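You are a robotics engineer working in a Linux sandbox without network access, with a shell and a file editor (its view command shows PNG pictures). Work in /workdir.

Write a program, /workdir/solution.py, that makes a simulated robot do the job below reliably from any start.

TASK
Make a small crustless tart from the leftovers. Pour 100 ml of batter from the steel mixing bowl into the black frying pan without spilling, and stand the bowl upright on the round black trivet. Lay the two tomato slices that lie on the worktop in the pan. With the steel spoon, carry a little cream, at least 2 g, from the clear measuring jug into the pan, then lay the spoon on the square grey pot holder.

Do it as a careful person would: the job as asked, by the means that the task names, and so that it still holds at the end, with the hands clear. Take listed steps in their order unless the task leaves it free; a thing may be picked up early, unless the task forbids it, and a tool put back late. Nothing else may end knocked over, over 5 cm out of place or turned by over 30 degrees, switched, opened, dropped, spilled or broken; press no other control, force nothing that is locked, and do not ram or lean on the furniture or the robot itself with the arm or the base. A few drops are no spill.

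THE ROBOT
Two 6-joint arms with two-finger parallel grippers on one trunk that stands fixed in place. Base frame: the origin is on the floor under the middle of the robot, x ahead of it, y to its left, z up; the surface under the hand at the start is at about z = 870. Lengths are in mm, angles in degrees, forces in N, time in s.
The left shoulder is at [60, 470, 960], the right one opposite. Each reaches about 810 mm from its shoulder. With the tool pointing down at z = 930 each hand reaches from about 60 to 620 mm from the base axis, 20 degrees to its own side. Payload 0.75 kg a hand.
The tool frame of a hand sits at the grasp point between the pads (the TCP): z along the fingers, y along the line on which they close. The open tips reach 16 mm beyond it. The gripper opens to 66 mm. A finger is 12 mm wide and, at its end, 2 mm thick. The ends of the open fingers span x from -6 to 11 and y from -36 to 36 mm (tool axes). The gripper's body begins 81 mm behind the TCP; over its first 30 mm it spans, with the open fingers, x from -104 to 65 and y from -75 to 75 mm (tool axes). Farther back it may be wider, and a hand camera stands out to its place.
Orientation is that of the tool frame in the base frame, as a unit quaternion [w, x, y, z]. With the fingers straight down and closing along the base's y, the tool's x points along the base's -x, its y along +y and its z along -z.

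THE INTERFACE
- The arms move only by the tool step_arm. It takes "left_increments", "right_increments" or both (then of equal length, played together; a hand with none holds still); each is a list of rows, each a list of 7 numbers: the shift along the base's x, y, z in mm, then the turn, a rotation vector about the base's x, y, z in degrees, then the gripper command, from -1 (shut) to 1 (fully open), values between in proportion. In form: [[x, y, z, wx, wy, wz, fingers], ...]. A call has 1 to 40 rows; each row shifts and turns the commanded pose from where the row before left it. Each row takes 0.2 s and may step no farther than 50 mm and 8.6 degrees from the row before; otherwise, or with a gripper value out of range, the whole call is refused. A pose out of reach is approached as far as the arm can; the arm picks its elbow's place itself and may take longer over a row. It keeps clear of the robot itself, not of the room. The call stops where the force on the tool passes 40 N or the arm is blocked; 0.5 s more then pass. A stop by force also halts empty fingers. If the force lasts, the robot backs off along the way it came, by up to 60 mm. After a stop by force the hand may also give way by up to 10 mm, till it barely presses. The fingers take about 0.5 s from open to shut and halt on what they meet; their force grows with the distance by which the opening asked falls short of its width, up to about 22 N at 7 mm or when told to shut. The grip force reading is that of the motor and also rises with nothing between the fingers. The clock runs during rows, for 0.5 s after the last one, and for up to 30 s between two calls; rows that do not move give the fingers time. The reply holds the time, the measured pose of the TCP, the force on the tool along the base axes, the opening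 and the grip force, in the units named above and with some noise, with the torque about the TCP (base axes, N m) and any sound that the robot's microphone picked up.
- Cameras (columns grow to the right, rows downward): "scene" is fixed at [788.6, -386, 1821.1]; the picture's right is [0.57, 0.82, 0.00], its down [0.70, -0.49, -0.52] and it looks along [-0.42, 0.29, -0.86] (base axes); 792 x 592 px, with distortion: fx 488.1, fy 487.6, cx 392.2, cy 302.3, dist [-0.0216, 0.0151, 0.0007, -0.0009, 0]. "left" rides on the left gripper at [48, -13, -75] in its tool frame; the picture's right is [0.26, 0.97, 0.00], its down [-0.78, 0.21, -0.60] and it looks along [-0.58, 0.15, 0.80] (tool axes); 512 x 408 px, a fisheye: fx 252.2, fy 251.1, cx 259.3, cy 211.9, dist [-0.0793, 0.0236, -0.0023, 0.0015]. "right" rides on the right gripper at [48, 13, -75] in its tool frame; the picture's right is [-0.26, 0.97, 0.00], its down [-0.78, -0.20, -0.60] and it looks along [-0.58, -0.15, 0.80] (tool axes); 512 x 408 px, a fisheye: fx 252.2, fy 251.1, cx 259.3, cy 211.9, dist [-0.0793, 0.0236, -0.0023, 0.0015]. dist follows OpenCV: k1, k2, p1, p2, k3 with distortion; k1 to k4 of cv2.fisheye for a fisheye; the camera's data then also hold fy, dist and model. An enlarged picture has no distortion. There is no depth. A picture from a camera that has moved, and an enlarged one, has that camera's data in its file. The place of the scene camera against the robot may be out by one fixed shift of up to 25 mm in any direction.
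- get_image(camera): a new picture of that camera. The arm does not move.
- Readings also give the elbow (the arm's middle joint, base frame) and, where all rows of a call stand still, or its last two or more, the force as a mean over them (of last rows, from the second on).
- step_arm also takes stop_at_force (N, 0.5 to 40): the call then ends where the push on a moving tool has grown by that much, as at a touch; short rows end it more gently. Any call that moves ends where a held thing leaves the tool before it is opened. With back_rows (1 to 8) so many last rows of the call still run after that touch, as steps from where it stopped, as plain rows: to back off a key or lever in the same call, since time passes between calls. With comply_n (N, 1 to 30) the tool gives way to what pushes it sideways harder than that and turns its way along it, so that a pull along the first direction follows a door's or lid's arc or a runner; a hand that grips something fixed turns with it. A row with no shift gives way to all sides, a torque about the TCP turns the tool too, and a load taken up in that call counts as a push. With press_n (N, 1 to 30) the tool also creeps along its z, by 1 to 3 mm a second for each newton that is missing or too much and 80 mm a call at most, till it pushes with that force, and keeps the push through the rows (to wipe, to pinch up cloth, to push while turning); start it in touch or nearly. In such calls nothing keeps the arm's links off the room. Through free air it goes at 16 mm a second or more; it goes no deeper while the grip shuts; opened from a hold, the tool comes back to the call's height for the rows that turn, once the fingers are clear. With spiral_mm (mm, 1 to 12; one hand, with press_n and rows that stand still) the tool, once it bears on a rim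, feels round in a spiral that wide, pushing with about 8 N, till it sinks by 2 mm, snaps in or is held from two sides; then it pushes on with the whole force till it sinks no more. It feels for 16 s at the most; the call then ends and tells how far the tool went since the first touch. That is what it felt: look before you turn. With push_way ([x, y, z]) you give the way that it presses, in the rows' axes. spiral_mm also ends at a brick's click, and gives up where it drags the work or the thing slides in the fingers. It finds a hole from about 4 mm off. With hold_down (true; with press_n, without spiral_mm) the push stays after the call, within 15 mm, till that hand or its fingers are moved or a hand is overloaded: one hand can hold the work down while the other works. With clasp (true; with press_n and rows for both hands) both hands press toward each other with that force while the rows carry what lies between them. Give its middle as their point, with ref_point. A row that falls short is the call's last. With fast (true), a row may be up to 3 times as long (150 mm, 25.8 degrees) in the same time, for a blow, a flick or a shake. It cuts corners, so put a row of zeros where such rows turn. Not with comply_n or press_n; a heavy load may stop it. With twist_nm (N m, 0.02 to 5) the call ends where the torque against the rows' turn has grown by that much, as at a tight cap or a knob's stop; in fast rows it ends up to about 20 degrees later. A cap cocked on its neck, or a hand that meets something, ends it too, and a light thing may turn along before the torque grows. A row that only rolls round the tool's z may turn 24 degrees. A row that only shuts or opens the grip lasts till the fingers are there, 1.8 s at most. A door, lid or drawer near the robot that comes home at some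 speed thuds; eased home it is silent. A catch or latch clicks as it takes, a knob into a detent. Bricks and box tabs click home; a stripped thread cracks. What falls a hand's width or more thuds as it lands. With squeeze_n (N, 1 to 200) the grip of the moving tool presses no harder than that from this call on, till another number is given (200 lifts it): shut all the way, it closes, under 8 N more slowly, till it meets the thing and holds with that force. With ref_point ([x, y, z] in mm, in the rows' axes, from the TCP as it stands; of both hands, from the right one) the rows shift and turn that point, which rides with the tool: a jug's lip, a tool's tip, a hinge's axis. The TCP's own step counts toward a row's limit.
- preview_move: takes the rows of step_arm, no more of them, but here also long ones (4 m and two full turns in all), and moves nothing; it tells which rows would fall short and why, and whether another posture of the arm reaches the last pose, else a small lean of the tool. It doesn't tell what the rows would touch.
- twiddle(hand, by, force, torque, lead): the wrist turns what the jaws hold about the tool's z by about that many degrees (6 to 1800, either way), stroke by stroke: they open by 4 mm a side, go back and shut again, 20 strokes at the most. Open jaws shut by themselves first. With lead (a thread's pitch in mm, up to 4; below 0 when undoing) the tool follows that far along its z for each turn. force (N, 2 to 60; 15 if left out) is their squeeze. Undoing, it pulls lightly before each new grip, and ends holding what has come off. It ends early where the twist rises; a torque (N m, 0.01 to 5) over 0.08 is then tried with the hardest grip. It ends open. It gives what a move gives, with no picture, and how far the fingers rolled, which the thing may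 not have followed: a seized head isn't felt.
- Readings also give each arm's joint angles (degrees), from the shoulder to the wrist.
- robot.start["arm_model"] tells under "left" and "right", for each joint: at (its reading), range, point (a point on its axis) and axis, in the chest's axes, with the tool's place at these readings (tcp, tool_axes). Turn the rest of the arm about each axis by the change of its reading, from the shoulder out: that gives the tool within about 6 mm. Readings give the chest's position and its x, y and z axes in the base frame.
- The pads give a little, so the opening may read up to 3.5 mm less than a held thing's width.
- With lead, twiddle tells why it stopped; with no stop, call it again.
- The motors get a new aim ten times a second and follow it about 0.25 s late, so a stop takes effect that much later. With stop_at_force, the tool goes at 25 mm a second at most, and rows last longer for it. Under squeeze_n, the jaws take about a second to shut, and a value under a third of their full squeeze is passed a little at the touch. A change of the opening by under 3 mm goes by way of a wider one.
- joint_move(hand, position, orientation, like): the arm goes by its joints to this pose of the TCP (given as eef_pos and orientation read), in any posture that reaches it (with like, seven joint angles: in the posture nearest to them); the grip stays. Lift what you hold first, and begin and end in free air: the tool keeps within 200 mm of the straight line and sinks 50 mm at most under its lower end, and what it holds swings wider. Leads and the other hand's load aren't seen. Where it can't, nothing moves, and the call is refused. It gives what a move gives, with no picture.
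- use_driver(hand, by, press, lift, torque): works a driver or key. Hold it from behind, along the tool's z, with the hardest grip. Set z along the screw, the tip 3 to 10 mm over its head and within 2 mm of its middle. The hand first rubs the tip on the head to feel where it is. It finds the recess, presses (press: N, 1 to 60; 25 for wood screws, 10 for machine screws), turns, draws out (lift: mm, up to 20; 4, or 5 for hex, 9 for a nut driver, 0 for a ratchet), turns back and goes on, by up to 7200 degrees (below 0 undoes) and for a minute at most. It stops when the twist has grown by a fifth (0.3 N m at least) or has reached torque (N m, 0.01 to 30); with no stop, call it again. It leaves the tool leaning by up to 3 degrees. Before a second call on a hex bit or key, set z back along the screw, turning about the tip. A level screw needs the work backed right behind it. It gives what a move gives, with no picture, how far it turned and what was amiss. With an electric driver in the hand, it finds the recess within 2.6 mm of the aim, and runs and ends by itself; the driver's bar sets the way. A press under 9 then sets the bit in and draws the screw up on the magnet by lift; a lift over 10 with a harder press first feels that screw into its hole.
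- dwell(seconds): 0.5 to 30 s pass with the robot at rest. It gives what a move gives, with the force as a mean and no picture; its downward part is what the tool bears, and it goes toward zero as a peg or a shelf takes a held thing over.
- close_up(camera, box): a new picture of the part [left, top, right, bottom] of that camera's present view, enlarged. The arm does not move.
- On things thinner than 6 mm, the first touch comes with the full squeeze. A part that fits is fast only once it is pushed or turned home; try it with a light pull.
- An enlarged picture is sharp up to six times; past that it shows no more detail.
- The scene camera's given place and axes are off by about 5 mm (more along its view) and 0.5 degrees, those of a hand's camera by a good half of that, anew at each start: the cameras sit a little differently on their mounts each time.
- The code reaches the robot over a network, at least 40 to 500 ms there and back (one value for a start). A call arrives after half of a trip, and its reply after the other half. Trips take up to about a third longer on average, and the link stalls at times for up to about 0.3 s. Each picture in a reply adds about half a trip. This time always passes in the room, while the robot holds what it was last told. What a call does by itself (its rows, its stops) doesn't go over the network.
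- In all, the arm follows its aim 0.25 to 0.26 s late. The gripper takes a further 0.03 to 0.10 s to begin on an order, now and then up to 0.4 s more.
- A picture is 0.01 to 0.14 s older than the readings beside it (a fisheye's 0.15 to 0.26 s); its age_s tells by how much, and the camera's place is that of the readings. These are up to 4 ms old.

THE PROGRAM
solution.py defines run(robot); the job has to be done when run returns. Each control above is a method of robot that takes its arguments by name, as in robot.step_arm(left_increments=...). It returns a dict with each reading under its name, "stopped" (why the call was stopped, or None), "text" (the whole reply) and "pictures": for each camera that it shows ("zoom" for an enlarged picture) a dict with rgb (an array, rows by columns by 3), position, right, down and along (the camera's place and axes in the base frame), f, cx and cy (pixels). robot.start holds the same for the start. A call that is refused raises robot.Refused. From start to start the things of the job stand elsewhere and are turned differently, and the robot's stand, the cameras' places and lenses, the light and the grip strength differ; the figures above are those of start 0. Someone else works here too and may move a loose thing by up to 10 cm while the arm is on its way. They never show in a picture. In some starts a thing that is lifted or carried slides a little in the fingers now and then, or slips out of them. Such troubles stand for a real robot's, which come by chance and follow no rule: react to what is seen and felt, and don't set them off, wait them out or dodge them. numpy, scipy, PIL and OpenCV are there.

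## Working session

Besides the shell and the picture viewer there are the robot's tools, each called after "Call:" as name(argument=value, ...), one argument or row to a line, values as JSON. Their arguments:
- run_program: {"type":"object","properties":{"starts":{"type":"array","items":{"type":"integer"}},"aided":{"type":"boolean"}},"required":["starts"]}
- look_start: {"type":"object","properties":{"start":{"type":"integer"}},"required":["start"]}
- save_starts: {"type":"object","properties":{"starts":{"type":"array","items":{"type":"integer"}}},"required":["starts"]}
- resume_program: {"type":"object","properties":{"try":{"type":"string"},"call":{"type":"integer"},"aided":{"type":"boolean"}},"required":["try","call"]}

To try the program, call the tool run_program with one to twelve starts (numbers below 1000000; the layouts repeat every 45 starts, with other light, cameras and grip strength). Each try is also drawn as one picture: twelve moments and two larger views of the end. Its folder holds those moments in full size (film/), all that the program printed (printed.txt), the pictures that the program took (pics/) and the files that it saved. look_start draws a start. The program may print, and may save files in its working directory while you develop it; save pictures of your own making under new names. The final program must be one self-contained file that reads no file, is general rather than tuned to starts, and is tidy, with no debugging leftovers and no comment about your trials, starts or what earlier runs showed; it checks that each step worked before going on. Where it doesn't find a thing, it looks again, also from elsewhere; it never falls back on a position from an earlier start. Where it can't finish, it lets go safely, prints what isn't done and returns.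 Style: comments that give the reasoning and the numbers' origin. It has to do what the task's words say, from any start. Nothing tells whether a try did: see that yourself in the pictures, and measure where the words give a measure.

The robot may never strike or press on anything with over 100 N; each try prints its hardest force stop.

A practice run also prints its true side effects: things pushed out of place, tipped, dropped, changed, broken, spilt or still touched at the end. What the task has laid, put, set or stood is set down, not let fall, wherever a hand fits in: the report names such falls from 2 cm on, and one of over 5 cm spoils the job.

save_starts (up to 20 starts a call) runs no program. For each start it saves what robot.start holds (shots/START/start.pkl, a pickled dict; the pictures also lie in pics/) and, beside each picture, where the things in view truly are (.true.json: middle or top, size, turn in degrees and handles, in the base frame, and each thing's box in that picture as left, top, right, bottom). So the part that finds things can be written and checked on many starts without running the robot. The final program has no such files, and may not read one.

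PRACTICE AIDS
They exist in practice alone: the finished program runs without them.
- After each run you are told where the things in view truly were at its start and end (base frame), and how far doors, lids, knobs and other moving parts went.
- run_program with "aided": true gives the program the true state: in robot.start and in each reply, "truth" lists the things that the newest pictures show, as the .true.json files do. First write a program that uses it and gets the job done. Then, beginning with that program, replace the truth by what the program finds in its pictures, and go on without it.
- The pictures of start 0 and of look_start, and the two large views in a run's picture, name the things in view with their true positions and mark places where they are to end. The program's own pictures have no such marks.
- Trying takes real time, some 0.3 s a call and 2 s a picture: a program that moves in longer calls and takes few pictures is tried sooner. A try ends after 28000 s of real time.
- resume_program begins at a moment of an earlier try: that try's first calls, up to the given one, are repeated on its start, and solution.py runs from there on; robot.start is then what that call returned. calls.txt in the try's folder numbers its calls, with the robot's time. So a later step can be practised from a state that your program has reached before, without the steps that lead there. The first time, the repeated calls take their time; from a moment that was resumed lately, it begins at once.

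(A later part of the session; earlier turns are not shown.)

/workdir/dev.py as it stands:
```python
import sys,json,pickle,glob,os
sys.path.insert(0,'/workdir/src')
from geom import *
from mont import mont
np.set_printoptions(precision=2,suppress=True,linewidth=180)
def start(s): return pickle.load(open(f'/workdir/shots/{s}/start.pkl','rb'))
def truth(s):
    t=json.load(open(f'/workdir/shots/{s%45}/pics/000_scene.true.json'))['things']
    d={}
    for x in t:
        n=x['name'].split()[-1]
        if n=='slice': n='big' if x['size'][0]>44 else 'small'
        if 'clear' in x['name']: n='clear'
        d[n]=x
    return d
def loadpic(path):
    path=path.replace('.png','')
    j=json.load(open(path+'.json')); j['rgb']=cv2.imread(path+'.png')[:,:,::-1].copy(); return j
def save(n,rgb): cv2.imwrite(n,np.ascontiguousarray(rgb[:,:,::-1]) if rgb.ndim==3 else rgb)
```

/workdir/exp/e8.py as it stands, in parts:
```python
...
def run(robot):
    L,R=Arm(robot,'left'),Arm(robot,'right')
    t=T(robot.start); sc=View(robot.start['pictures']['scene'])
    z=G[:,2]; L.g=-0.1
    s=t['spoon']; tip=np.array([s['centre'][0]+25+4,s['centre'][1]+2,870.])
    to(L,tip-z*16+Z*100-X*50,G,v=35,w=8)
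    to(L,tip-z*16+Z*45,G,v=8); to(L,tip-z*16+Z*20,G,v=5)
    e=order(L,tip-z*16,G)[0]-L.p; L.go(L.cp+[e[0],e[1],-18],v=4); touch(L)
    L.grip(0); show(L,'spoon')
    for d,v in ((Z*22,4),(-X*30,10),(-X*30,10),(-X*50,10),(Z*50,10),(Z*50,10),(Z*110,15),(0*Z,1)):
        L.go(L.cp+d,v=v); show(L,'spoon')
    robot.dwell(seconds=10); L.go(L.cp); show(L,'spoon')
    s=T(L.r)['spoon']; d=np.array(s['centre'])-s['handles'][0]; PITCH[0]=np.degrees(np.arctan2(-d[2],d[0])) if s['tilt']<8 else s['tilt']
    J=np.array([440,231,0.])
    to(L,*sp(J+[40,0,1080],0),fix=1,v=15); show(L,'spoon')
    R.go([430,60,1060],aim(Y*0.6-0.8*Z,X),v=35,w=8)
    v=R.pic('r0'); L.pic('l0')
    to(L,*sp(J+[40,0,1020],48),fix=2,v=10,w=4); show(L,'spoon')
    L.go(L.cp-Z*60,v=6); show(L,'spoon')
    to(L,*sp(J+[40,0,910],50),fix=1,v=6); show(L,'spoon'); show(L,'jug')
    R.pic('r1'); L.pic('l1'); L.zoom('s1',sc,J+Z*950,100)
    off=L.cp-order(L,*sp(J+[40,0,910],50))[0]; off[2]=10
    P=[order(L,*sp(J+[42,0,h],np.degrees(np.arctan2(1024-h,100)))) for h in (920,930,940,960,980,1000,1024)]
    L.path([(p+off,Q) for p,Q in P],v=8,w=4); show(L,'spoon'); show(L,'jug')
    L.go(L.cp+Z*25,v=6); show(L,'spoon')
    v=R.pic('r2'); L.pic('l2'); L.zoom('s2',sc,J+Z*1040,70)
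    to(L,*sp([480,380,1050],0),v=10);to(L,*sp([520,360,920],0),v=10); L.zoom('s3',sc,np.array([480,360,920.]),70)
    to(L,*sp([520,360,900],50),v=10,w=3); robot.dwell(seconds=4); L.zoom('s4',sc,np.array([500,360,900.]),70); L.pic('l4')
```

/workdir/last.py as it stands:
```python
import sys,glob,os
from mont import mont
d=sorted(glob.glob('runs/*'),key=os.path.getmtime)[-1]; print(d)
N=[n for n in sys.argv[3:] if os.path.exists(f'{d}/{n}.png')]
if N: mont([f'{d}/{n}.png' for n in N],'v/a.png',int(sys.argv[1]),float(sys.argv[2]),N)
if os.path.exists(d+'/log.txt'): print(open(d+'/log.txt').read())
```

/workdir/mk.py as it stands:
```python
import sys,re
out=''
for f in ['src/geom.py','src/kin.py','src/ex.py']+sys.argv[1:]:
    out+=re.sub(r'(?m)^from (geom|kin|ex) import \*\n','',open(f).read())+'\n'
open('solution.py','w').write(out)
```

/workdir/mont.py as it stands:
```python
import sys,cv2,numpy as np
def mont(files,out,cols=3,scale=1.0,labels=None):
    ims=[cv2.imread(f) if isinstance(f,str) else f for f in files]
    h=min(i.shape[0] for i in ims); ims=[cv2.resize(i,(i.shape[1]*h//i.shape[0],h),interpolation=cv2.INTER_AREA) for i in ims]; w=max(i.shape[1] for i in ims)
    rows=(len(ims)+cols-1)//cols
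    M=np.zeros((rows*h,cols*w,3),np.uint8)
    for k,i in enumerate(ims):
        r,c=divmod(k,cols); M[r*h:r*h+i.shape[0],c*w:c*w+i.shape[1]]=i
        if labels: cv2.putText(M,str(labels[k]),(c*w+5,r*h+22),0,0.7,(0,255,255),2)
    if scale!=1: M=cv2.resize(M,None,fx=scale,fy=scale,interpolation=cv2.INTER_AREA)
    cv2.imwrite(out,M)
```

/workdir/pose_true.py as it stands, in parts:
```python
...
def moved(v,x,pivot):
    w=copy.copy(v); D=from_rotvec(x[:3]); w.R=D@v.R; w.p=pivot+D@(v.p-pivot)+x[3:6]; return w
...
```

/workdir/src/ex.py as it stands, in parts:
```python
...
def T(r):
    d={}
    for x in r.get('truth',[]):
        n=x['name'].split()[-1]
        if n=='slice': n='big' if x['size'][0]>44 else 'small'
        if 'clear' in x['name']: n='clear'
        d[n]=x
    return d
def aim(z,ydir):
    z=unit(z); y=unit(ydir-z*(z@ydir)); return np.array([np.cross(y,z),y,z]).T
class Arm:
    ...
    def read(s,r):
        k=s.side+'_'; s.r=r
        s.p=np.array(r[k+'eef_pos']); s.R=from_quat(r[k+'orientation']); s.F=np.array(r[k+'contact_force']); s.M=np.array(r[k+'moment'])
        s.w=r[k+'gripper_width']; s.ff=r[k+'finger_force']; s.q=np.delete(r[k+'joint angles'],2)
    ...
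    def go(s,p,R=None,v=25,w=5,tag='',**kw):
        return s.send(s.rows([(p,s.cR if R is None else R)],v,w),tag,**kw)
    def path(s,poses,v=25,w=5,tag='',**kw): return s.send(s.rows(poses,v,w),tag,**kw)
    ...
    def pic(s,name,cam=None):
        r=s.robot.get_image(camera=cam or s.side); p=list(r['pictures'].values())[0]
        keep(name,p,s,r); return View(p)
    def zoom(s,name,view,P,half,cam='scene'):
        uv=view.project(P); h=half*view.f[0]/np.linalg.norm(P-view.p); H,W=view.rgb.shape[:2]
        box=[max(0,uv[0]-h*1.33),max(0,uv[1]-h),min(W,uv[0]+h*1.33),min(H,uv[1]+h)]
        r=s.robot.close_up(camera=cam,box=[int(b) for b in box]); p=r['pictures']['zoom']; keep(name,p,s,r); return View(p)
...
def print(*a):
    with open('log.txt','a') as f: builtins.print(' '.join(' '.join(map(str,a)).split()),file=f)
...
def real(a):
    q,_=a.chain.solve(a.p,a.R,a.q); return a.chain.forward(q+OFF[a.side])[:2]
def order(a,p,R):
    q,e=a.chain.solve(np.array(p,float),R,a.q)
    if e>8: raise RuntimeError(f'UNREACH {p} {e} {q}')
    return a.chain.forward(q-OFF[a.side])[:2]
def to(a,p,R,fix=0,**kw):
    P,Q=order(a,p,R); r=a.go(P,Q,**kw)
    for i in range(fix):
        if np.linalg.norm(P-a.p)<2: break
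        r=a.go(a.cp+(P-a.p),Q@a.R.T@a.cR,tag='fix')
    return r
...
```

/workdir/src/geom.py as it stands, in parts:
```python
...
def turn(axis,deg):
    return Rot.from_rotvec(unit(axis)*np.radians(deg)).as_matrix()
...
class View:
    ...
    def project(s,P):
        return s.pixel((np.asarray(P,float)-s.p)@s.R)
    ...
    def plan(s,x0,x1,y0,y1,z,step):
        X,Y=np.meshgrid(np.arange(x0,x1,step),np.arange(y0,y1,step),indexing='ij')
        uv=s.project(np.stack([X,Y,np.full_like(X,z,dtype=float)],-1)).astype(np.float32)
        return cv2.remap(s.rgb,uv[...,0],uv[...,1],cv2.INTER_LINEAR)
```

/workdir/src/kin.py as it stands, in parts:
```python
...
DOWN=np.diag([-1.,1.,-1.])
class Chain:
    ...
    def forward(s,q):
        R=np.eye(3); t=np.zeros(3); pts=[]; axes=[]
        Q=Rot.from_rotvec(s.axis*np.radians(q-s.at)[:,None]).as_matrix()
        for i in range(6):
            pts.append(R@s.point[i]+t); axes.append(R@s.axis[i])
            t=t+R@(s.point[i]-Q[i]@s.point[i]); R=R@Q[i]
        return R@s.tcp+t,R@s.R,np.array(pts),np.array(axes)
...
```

View /workdir/v/a.png

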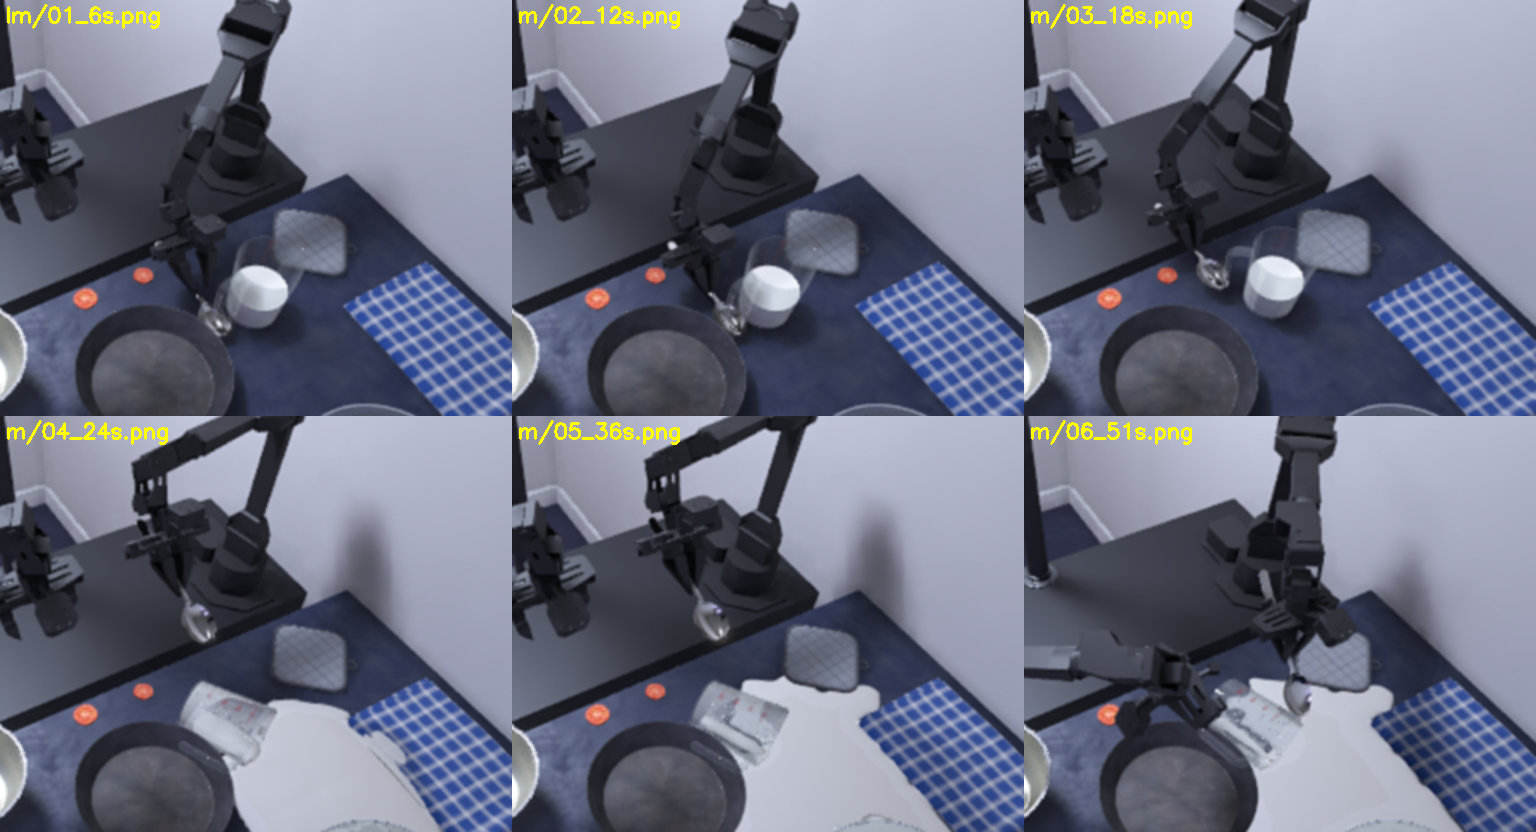

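```bash
cd /workdir && python - <<'EOF'
s=open('exp/e8.py').read()
s=s.replace("((Z*22,4),(-X*30,10),(-X*30,10),(-X*50,10),","((-Z*2,4),(-X*30,6),(-X*30,6),(-X*50,10),")
s=s.replace("R.go([430,60,1060],aim(Y*0.6-0.8*Z,X),v=35,w=8)","R.go([400,30,1040],aim(Y*0.8-0.6*Z,Z),v=35,w=8)")
s=s.replace("robot.dwell(seconds=10); ","")
s=s.replace("    to(L,tip-z*16+Z*45,G,v=8);","    L.g=1; to(L,tip-z*16+Z*25-X*60+Y*10,turn(Y,-60)@DOWN); L.zoom('jh',L.pic('j0'),np.array([440,160,940.]),90,'left'); L.g=-.1\n    to(L,tip-z*16+Z*45,G,v=8);")
open('exp/e8.py','w').write(s)
EOF
python mk.py exp/e8.py
```

```text
(no output)
```

Call:
run_program(
  starts=[30],
  aided=true,
)

```text
start 30: the program ran to its end; ended at 70 s after 45 calls; force stops 0; side effects: spoon is still touched; picture: runs/015_start30/film.png
truly, at the start (base frame, mm): steel mixing bowl middle [338.0, -319.0, 922.0], turned 76.0 degrees; frying pan middle [578.0, -30.0, 913.0], turned 0.0 degrees; trivet middle [600.0, -290.0, 879.0], turned -90.0 degrees; tomato slice middle [269.0, -51.0, 873.0], turned -28.0 degrees; tomato slice middle [273.0, 80.0, 873.0], turned 45.0 degrees; steel spoon middle [344.0, 146.0, 881.0], turned -1.0 degrees; measuring jug middle [440.0, 216.0, 942.0], turned -90.0 degrees; pot holder middle [370.0, 448.0, 876.0], turned -41.0 degrees
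truly, at the end (base frame, mm): steel mixing bowl middle [338.0, -319.0, 922.0], turned 76.0 degrees; frying pan middle [578.0, -30.0, 913.0], turned 0.0 degrees; trivet middle [600.0, -290.0, 879.0], turned -90.0 degrees; tomato slice middle [269.0, -51.0, 873.0], turned -28.0 degrees; tomato slice middle [273.0, 80.0, 873.0], turned 45.0 degrees; steel spoon middle [429.0, 364.0, 1004.0], turned 0.0 degrees; measuring jug middle [438.0, 218.0, 942.0], turned -86.0 degrees; pot holder middle [370.0, 448.0, 876.0], turned -41.0 degrees; tea towel middle [685.0, 512.0, 873.0], its own corners [[518.0, 626.0, 871.0], [520.0, 621.0, 873.0], [527.0, 622.0, 874.0], [531.0, 622.0, 876.0]], 26% lying open
truly, parts that move: right base cupboard door turns from 0 (shut) to 108 (open) degrees: 0 at the start, 0 to 0 on the way, 0 at the end
```

```bash
cd /workdir && python last.py 4 0.9 jh l0 r1 l1 s1 r2 l2 s2 s3 s4 l4 j0| grep '>>\|^r'
```

```text
runs/015_start30
>> spoon ([344.0, 149.0, 881.0], [[307.0, 149.0, 880.0]], -1.0, 6, [867.0, 895.0], []) real [361.8 147.9 890. ] w 5.3
>> spoon ([344.0, 149.0, 881.0], [[307.0, 149.0, 880.0]], -1.0, 6, [867.0, 895.0], []) real [361.8 147.9 890. ] w 5.3
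>> spoon ([320.0, 149.0, 881.0], [[282.0, 149.0, 880.0]], 0.0, 6, [867.0, 894.0], []) real [337.7 147.9 889.7] w 5.3
>> spoon ([289.0, 149.0, 881.0], [[252.0, 149.0, 880.0]], 0.0, 6, [867.0, 895.0], []) real [307.3 148.1 889.5] w 5.3
>> spoon ([239.0, 149.0, 881.0], [[202.0, 149.0, 880.0]], 0.0, 7, [867.0, 895.0], []) real [256.9 147.7 889.4] w 5.3
>> spoon ([234.0, 154.0, 921.0], [[196.0, 154.0, 921.0]], 0.0, 8, [904.0, 938.0], []) real [251.3 152.3 928.9] w 5.3
>> spoon ([234.0, 150.0, 969.0], [[196.0, 151.0, 970.0]], -1.0, 8, [952.0, 987.0], []) real [251.5 148.8 977.1] w 5.3
>> spoon ([235.0, 145.0, 1078.0], [[197.0, 145.0, 1078.0]], -1.0, 8, [1060.0, 1095.0], []) real [ 251.6 144. 1085.6] w 5.3
>> spoon ([235.0, 145.0, 1078.0], [[197.0, 145.0, 1079.0]], -1.0, 8, [1061.0, 1096.0], []) real [ 251.6 143.8 1086.4] w 5.3
>> spoon ([235.0, 145.0, 1079.0], [[197.0, 145.0, 1079.0]], -1.0, 8, [1061.0, 1096.0], []) real [ 251.6 143.8 1086.8] w 5.3
>> spoon ([350.0, 232.0, 1071.0], [[312.0, 232.0, 1066.0]], 0.0, 10, [1041.0, 1102.0], []) real [ 365.1 232.1 1082.6] w 5.3
r t=33.4 p [ 395.6 27.2 1042.2] err [-4.4 -2.8 2.2] [-0.3 -0.5 -0.1] F [1.9 0.7 5.6] w 65.9 0.1 q [45. 24. 74. 48. 49. 23.]
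>> spoon ([389.0, 232.0, 1114.0], [[360.0, 232.0, 1138.0]], 0.0, 42, [1015.0, 1213.0], []) real [ 405.4 232.2 1109.1] w 5.3
>> spoon ([389.0, 228.0, 1043.0], [[361.0, 228.0, 1069.0]], 1.0, 43, [942.0, 1145.0], []) real [ 405.5 228.2 1038.3] w 5.3
>> spoon ([389.0, 231.0, 1009.0], [[362.0, 231.0, 1035.0]], 0.0, 45, [905.0, 1112.0], []) real [ 406.3 231. 1002.7] w 5.3
>> jug ([444.0, 215.0, 942.0], [[445.0, 135.0, 950.0]], -89.0, 0, [870.0, 1015.0], []) real [ 406.3 231. 1002.7] w 5.3
>> spoon ([352.0, 233.0, 1027.0], [[315.0, 233.0, 1027.0]], 0.0, 7, [1011.0, 1042.0], []) real [ 369. 232.4 1034.7] w 5.1
>> jug ([438.0, 218.0, 942.0], [[443.0, 138.0, 950.0]], -86.0, 0, [870.0, 1015.0], []) real [ 369. 232.4 1034.7] w 5.1
>> spoon ([351.0, 234.0, 1046.0], [[314.0, 234.0, 1046.0]], 0.0, 8, [1030.0, 1062.0], []) real [ 368. 233.1 1053.9] w 5.1
```

View /workdir/v/a.png

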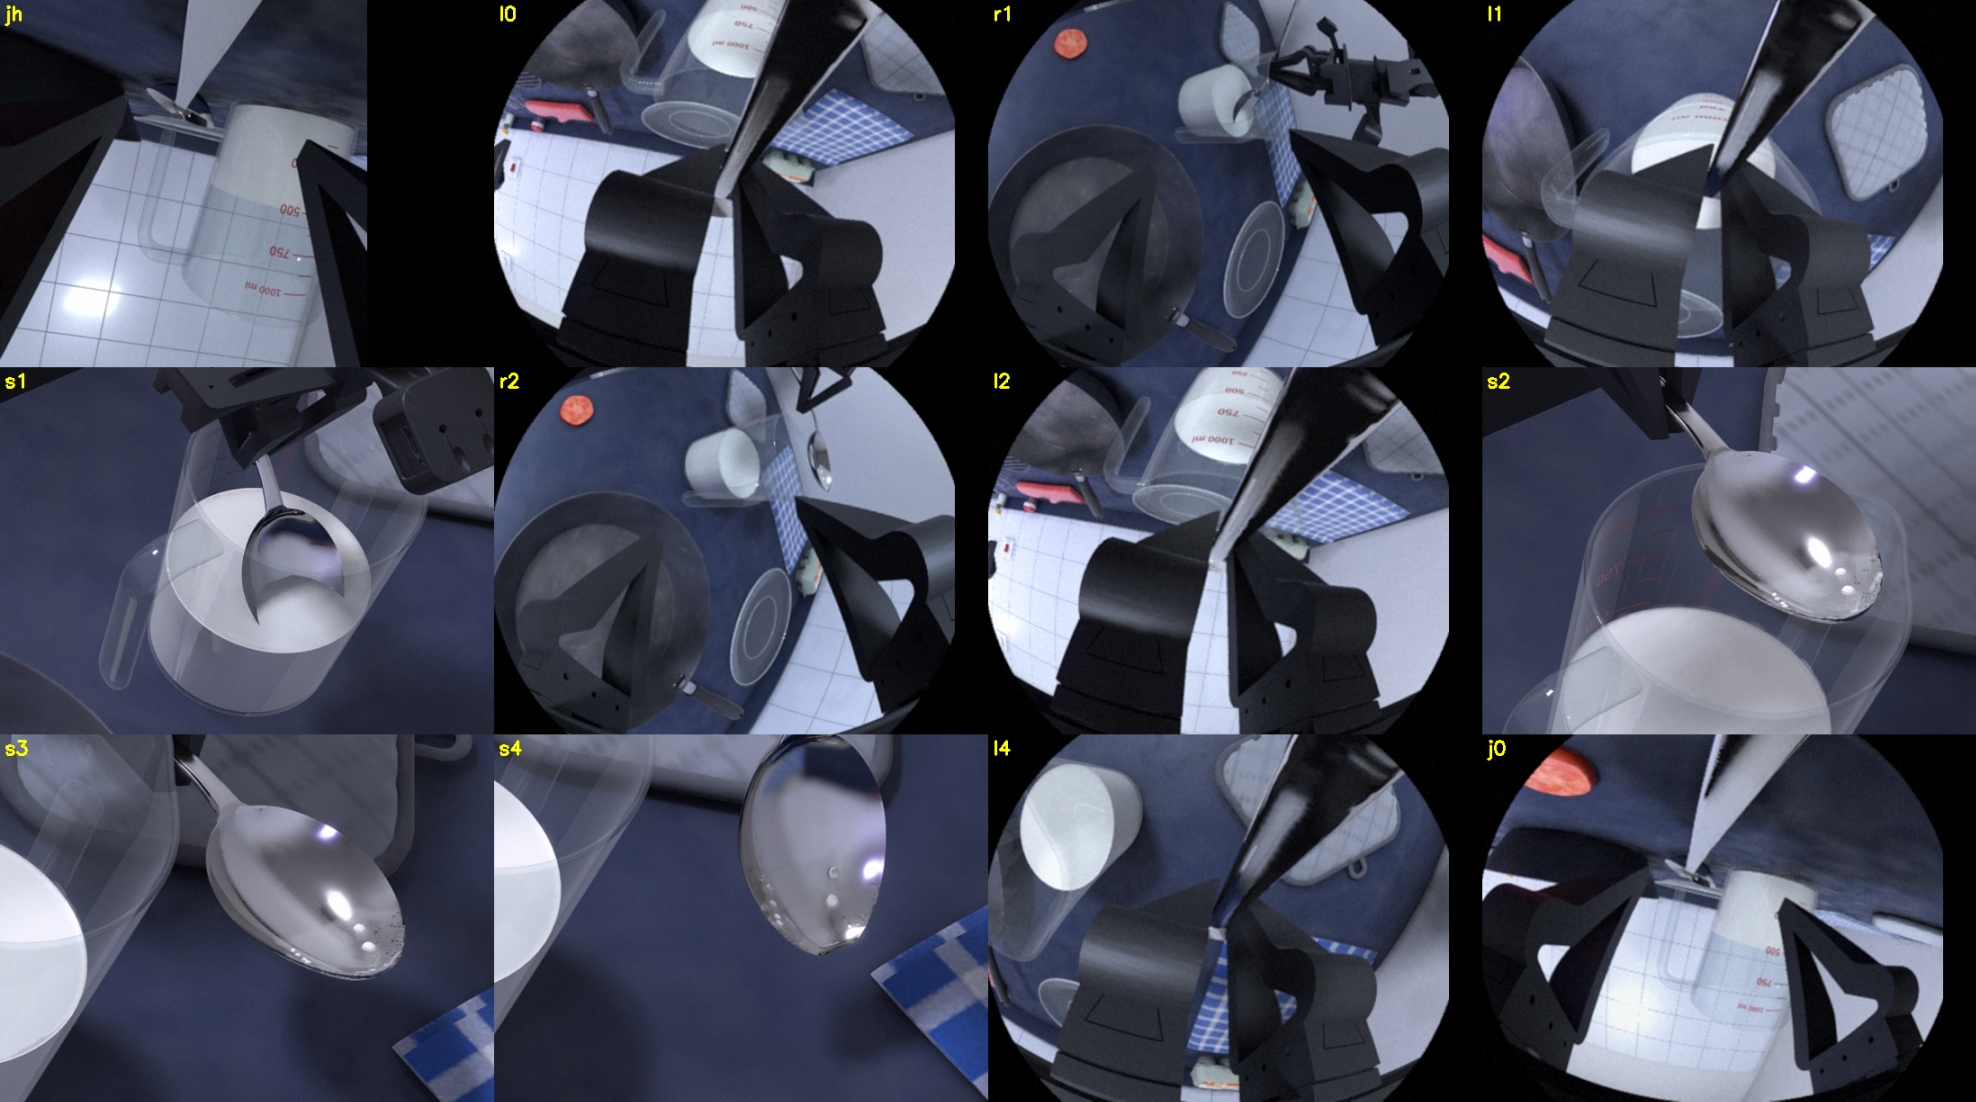

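```bash
cd /workdir
cat > side.py <<'EOF'
from pose_true import *
OFF={'right':np.array([-1.54,-1.0,0.61,5.13,-1.58,0.23]),'left':np.array([-0.37,-0.25,0.01,0.64,0.57,-0.93])}
def tv(f):
    j=loadpic(f); v=View(j); ch=Chain(start(0),j['side'])
    p,R,pts,ax=ch.forward(np.array(j['q'])); J=np.r_[ax.T,np.radians(np.cross(ax,p-pts).T)]
    return moved(v,J@OFF[j['side']],np.array(j['tcp']))
def plane(v,o,a,b,A,B,st,grid=10):
    U,V=np.meshgrid(np.arange(*A,st),np.arange(B[1],B[0],-st))
    uv=v.project(np.array(o)+U[...,None]*a+V[...,None]*b).astype(np.float32)
    im=cv2.remap(v.rgb,uv[...,0],uv[...,1],cv2.INTER_CUBIC)[:,:,::-1]
    im=(255*(im/255.)**0.6).astype(np.uint8)
    for u in np.arange(A[0],A[1],grid):
        for w in np.arange(B[1],B[0],-grid): cv2.circle(im,(int((u-A[0])/st),int((B[1]-w)/st)),1 if (u%50 or w%50) else 3,(0,255,0),-1)
    return im
if __name__=='__main__':
    ims=[plane(tv(f'runs/012_start30/rz{k}'),[0,y,0],X,Z,(200,500),(860,930),0.2) for k,y in((0,146),(1,151),(2,153),(3,155))]
    a=plane(tv('runs/015_start30/jh'),[440,0,0],Y,Z,(100,310),(860,1030),0.3)
    b=plane(tv('runs/012_start30/rz2'),[0,231,0],X,Z,(320,560),(860,1030),0.3)
    cv2.imwrite('v/a.png',np.vstack(ims[1:]+[np.hstack([a,b])[:,:1500]]))
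EOF
python side.py
```

```text
(no output)
```

View /workdir/v/a.png

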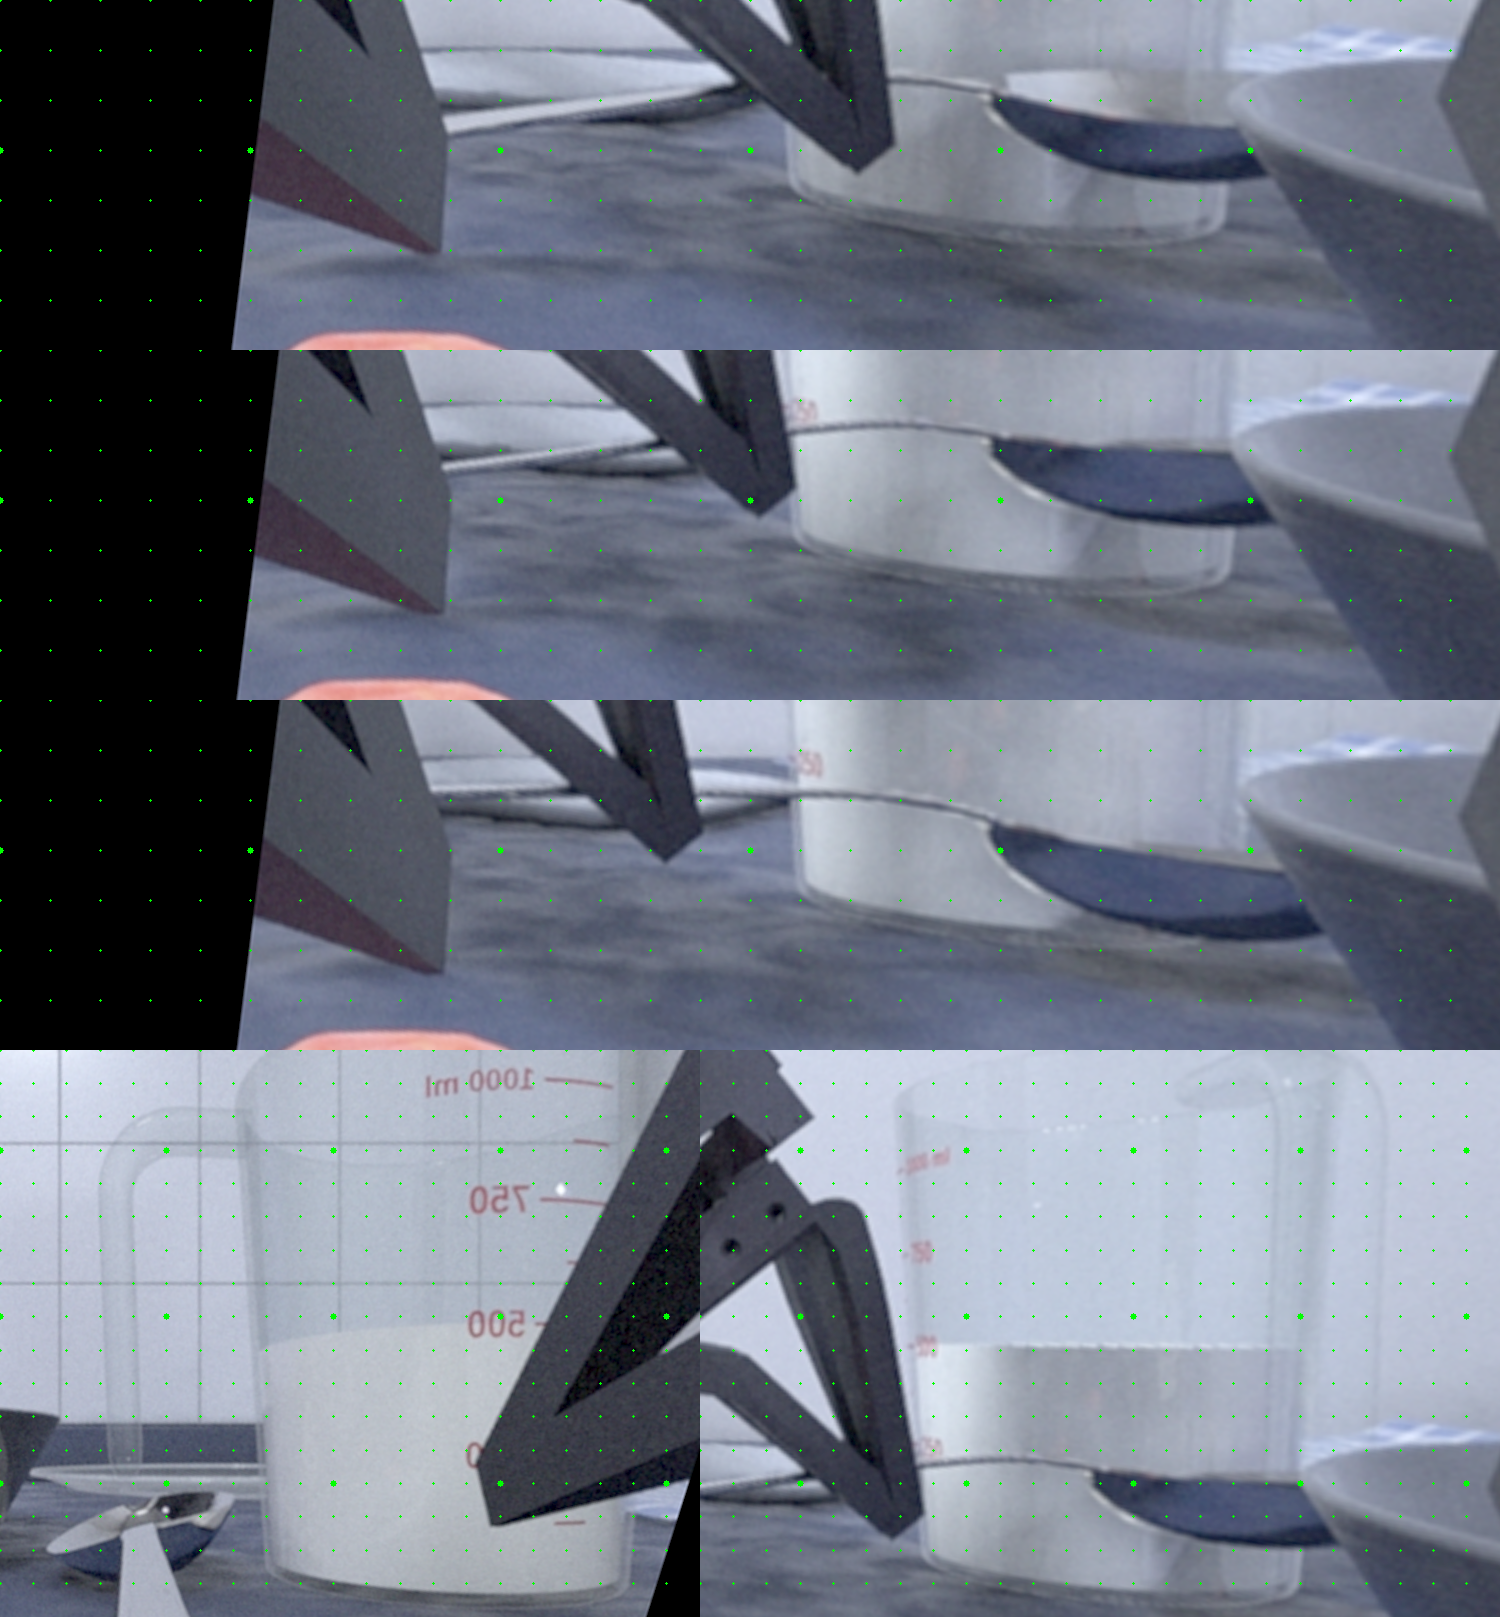

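```bash
cd /workdir && sed -n 20,32p runs/015_start30/calls.txt; cat > exp/e9.py <<'EOF'
def show(a,k):
    t=T(a.r).get(k); print('>>',k,t and (t['centre'],t.get('handles'),t['yaw'],t['tilt'],t['foot_top_z']),'real',real(a)[0],'w',a.w)
G=turn(Y,-40)@DOWN
TIP=np.array([117.,0,-5])
def sp(tip,th):
    Q=turn(Y,th); return np.array(tip,float)-Q@TIP,Q@G
def run(robot):
    L,R=Arm(robot,'left'),Arm(robot,'right')
    sc=L.pic('sc','scene'); J=np.array([440,231,0.])
    to(L,*sp(J+[40,0,1080],0),v=15)
    for k,(v,w,kw) in enumerate(((45,8.5,{}),(100,17,dict(fast=True)),(8,3,{}))):
        to(L,*sp(J+[36,0,1010],50),fix=1,v=12,w=5)
        j=T(L.r).get('jug'); J=np.r_[j['centre'][:2],0]+[0,15,0] if j else J
        to(L,*sp(J+[38,0,950],54),v=8)
        to(L,*sp(J+[38,0,895],56),v=8); show(L,'spoon'); show(L,'jug')
        L.zoom(f'a{k}',sc,J+Z*950,100)
        P=[order(L,*sp(J+[x,0,h],a)) for x,h,a in ((42,910,50),(46,925,43))]; L.path(P,v=8,w=4); show(L,'spoon'); show(L,'jug')
        L.zoom(f'b{k}',sc,J+Z*950,100)
        steps=((48,948,34.6),(49,968,26.2),(49,987,17.8),(49,1005,9.4),(46,1026,1),(44,1045,-3))
        if kw: steps=steps[1::2]
        P=[order(L,*sp(J+[x,0,h+5],a)) for x,h,a in steps]
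        L.path(P,v=v,w=w,**kw); show(L,'spoon'); show(L,'jug')
        L.zoom(f'c{k}',sc,J+Z*1040,70)
EOF
python mk.py exp/e9.py
```

```text
20 27.6 s step_arm
21 30.3 s step_arm
22 31.3 s step_arm
23 33.4 s step_arm
24 33.6 s get_image
25 33.9 s get_image
26 37.4 s step_arm
27 38.3 s step_arm
28 41.0 s step_arm
29 43.3 s step_arm
30 44.2 s step_arm
31 44.4 s get_image
32 44.7 s get_image
```

Call:
resume_program(
  try="015_start30",
  call=20,
  aided=true,
)

```text
start 30: the program ran to its end; ended at 70 s after 29 calls; force stops 0; side effects: spoon is still touched; picture: runs/016_start30/film.png
truly, at the start (base frame, mm): steel mixing bowl middle [338.0, -319.0, 922.0], turned 76.0 degrees; frying pan middle [578.0, -30.0, 913.0], turned 0.0 degrees; trivet middle [600.0, -290.0, 879.0], turned -90.0 degrees; tomato slice middle [269.0, -51.0, 873.0], turned -28.0 degrees; tomato slice middle [273.0, 80.0, 873.0], turned 45.0 degrees; steel spoon middle [344.0, 146.0, 881.0], turned -1.0 degrees; measuring jug middle [440.0, 216.0, 942.0], turned -90.0 degrees; pot holder middle [370.0, 448.0, 876.0], turned -41.0 degrees
truly, at the end (base frame, mm): steel mixing bowl middle [338.0, -319.0, 922.0], turned 76.0 degrees; frying pan middle [578.0, -30.0, 913.0], turned 0.0 degrees; trivet middle [600.0, -290.0, 879.0], turned -90.0 degrees; tomato slice middle [269.0, -51.0, 873.0], turned -28.0 degrees; tomato slice middle [273.0, 80.0, 873.0], turned 45.0 degrees; steel spoon middle [348.0, 241.0, 1047.0], turned 1.0 degrees; measuring jug middle [435.0, 226.0, 942.0], turned -82.0 degrees; pot holder middle [370.0, 448.0, 876.0], turned -41.0 degrees
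truly, parts that move: right base cupboard door turns from 0 (shut) to 108 (open) degrees: 0 at the start, 0 to 0 on the way, 0 at the end
```

```bash
cd /workdir && python last.py 3 0.7 a0 b0 c0 a1 b1 c1 a2 b2 c2| grep '>>\|^r'
```

```text
runs/016_start30
>> spoon ([403.0, 234.0, 1020.0], [[382.0, 233.0, 1051.0]], 2.0, 56, [901.0, 1139.0]) real [ 418.1 233.7 1010.4] w 5.3
>> jug ([440.0, 216.0, 942.0], [[440.0, 135.0, 950.0]], -90.0, 0, [870.0, 1015.0]) real [ 418.1 233.7 1010.4] w 5.3
>> spoon ([389.0, 232.0, 1015.0], [[362.0, 231.0, 1041.0]], 2.0, 46, [909.0, 1121.0]) real [ 405.2 231.8 1008.4] w 5.3
>> jug ([440.0, 216.0, 942.0], [[440.0, 135.0, 950.0]], -90.0, 0, [870.0, 1015.0]) real [ 405.2 231.8 1008.4] w 5.3
>> spoon ([352.0, 232.0, 1045.0], [[314.0, 231.0, 1046.0]], 1.0, 7, [1024.0, 1066.0]) real [ 369. 231.6 1052.4] w 5.3
>> jug ([438.0, 220.0, 942.0], [[443.0, 140.0, 950.0]], -87.0, 0, [870.0, 1015.0]) real [ 369. 231.6 1052.4] w 5.3
>> spoon ([400.0, 238.0, 1021.0], [[381.0, 238.0, 1054.0]], 1.0, 61, [898.0, 1145.0]) real [ 413.6 238.1 1010.2] w 5.3
>> jug ([438.0, 220.0, 942.0], [[443.0, 140.0, 950.0]], -87.0, 0, [870.0, 1015.0]) real [ 413.6 238.1 1010.2] w 5.3
>> spoon ([388.0, 237.0, 1016.0], [[363.0, 236.0, 1044.0]], 2.0, 50, [905.0, 1128.0]) real [ 403.9 237.4 1008.3] w 5.1
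>> jug ([438.0, 220.0, 942.0], [[443.0, 140.0, 950.0]], -87.0, 0, [870.0, 1015.0]) real [ 403.9 237.4 1008.3] w 5.1
>> spoon ([349.0, 237.0, 1047.0], [[311.0, 236.0, 1051.0]], 1.0, 9, [1018.0, 1076.0]) real [ 366.4 236.8 1052.9] w 5.3
>> jug ([436.0, 225.0, 942.0], [[446.0, 146.0, 950.0]], -83.0, 0, [870.0, 1015.0]) real [ 366.4 236.8 1052.9] w 5.3
>> spoon ([400.0, 243.0, 1022.0], [[383.0, 243.0, 1056.0]], 1.0, 64, [896.0, 1149.0]) real [ 413. 243.5 1010. ] w 5.3
>> jug ([436.0, 225.0, 942.0], [[446.0, 146.0, 950.0]], -83.0, 0, [870.0, 1015.0]) real [ 413. 243.5 1010. ] w 5.3
>> spoon ([389.0, 243.0, 1018.0], [[366.0, 242.0, 1047.0]], 2.0, 53, [902.0, 1134.0]) real [ 403.6 243.1 1008.7] w 5.3
>> jug ([436.0, 225.0, 942.0], [[446.0, 146.0, 950.0]], -83.0, 0, [870.0, 1015.0]) real [ 403.6 243.1 1008.7] w 5.3
>> spoon ([348.0, 241.0, 1047.0], [[311.0, 240.0, 1051.0]], 1.0, 9, [1019.0, 1076.0]) real [ 365.7 240.8 1053.5] w 5.3
>> jug ([435.0, 226.0, 942.0], [[446.0, 146.0, 950.0]], -82.0, 0, [870.0, 1015.0]) real [ 365.7 240.8 1053.5] w 5.3
```

View /workdir/v/a.png

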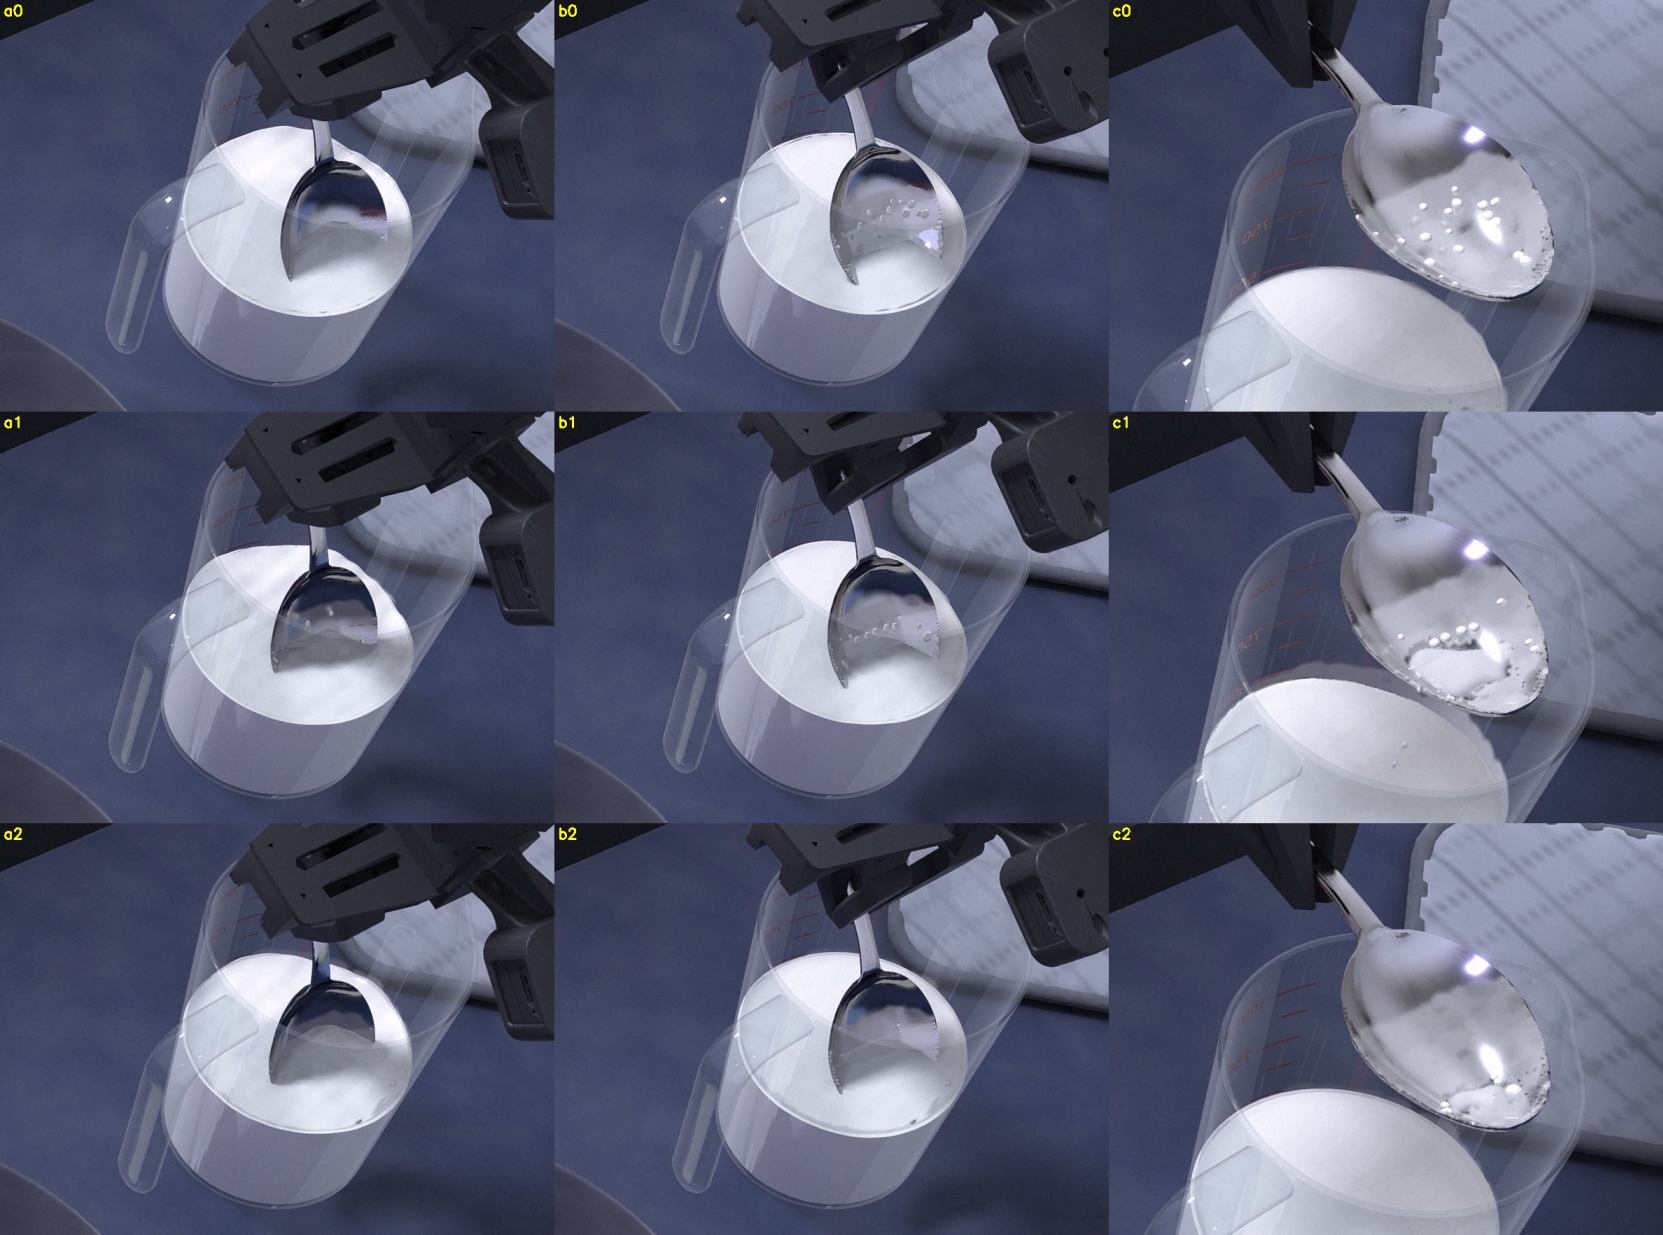

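```bash
cd /workdir
python - <<'EOF'
from dev import *
ims=[]
for s in (0,3,7,12):
    v=View(start(s)['pictures']['scene']); im=v.plan(-300,400,-700,700,860,2)[:,:,::-1].copy()
    im=(255*(im/255.)**0.6).astype(np.uint8)
    for x in range(-300,400,100):
        for y in range(-700,700,100): cv2.circle(im,((y+700)//2,(x+300)//2),4 if x==0 and y==0 else 2,(0,255,0),-1)
    ims.append(im)
mont(ims,'v/a.png',2)
import collections
print(collections.Counter((int(truth(s)['jug']['centre'][0]),int(truth(s)['jug']['centre'][1]),int(truth(s)['jug']['yaw'])) for s in range(45)))
print([(s,*map(int,truth(s)['spoon']['centre'][:2]),int(truth(s)['spoon']['yaw']),truth(s)['spoon']['tilt']) for s in range(45) if 'spoon' in truth(s)])
EOF
```

```text
Counter({(440, 216, -90): 24, (490, 216, -90): 10, (540, 216, -90): 6, (526, 265, 174): 1, (416, 314, 177): 1, (470, 280, -179): 1, (440, 266, -90): 1, (490, 266, -90): 1})
[(0, 344, 146, -1, 17), (1, 394, 146, -1, 17), (2, 344, 146, -1, 17), (3, 445, 152, 0, 0), (4, 394, 146, -1, 17), (5, 344, 146, -1, 17), (6, 394, 146, -1, 17), (7, 344, 146, -1, 17), (8, 344, 146, -1, 17), (9, 344, 146, -1, 17), (10, 344, 146, -1, 17), (11, 344, 146, -1, 17), (12, 344, 146, -1, 17), (13, 344, 146, -1, 17), (14, 345, 202, 0, 0), (15, 394, 146, -1, 17), (16, 344, 146, -1, 17), (17, 394, 146, -1, 17), (18, 344, 146, -1, 17), (19, 444, 146, -1, 17), (20, 444, 146, -1, 17), (21, 344, 146, -1, 17), (22, 344, 146, -1, 17), (23, 345, 152, 0, 0), (24, 444, 146, -1, 17), (25, 344, 146, -1, 17), (26, 344, 146, -1, 17), (27, 394, 146, -1, 17), (28, 344, 196, -1, 17), (29, 344, 146, -1, 17), (30, 344, 146, -1, 17), (31, 344, 146, -1, 17), (32, 344, 146, -1, 17), (33, 344, 146, -1, 17), (34, 344, 146, -1, 17), (35, 344, 146, -1, 17), (36, 444, 146, -1, 17), (37, 344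, 146, -1, 17), (38, 444, 146, -1, 17), (39, 444, 146, -1, 17), (40, 394, 196, -1, 17), (41, 394, 146, -1, 17), (42, 394, 146, -1, 17), (43, 394, 146, -1, 17), (44, 394, 146, -1, 17)]
```

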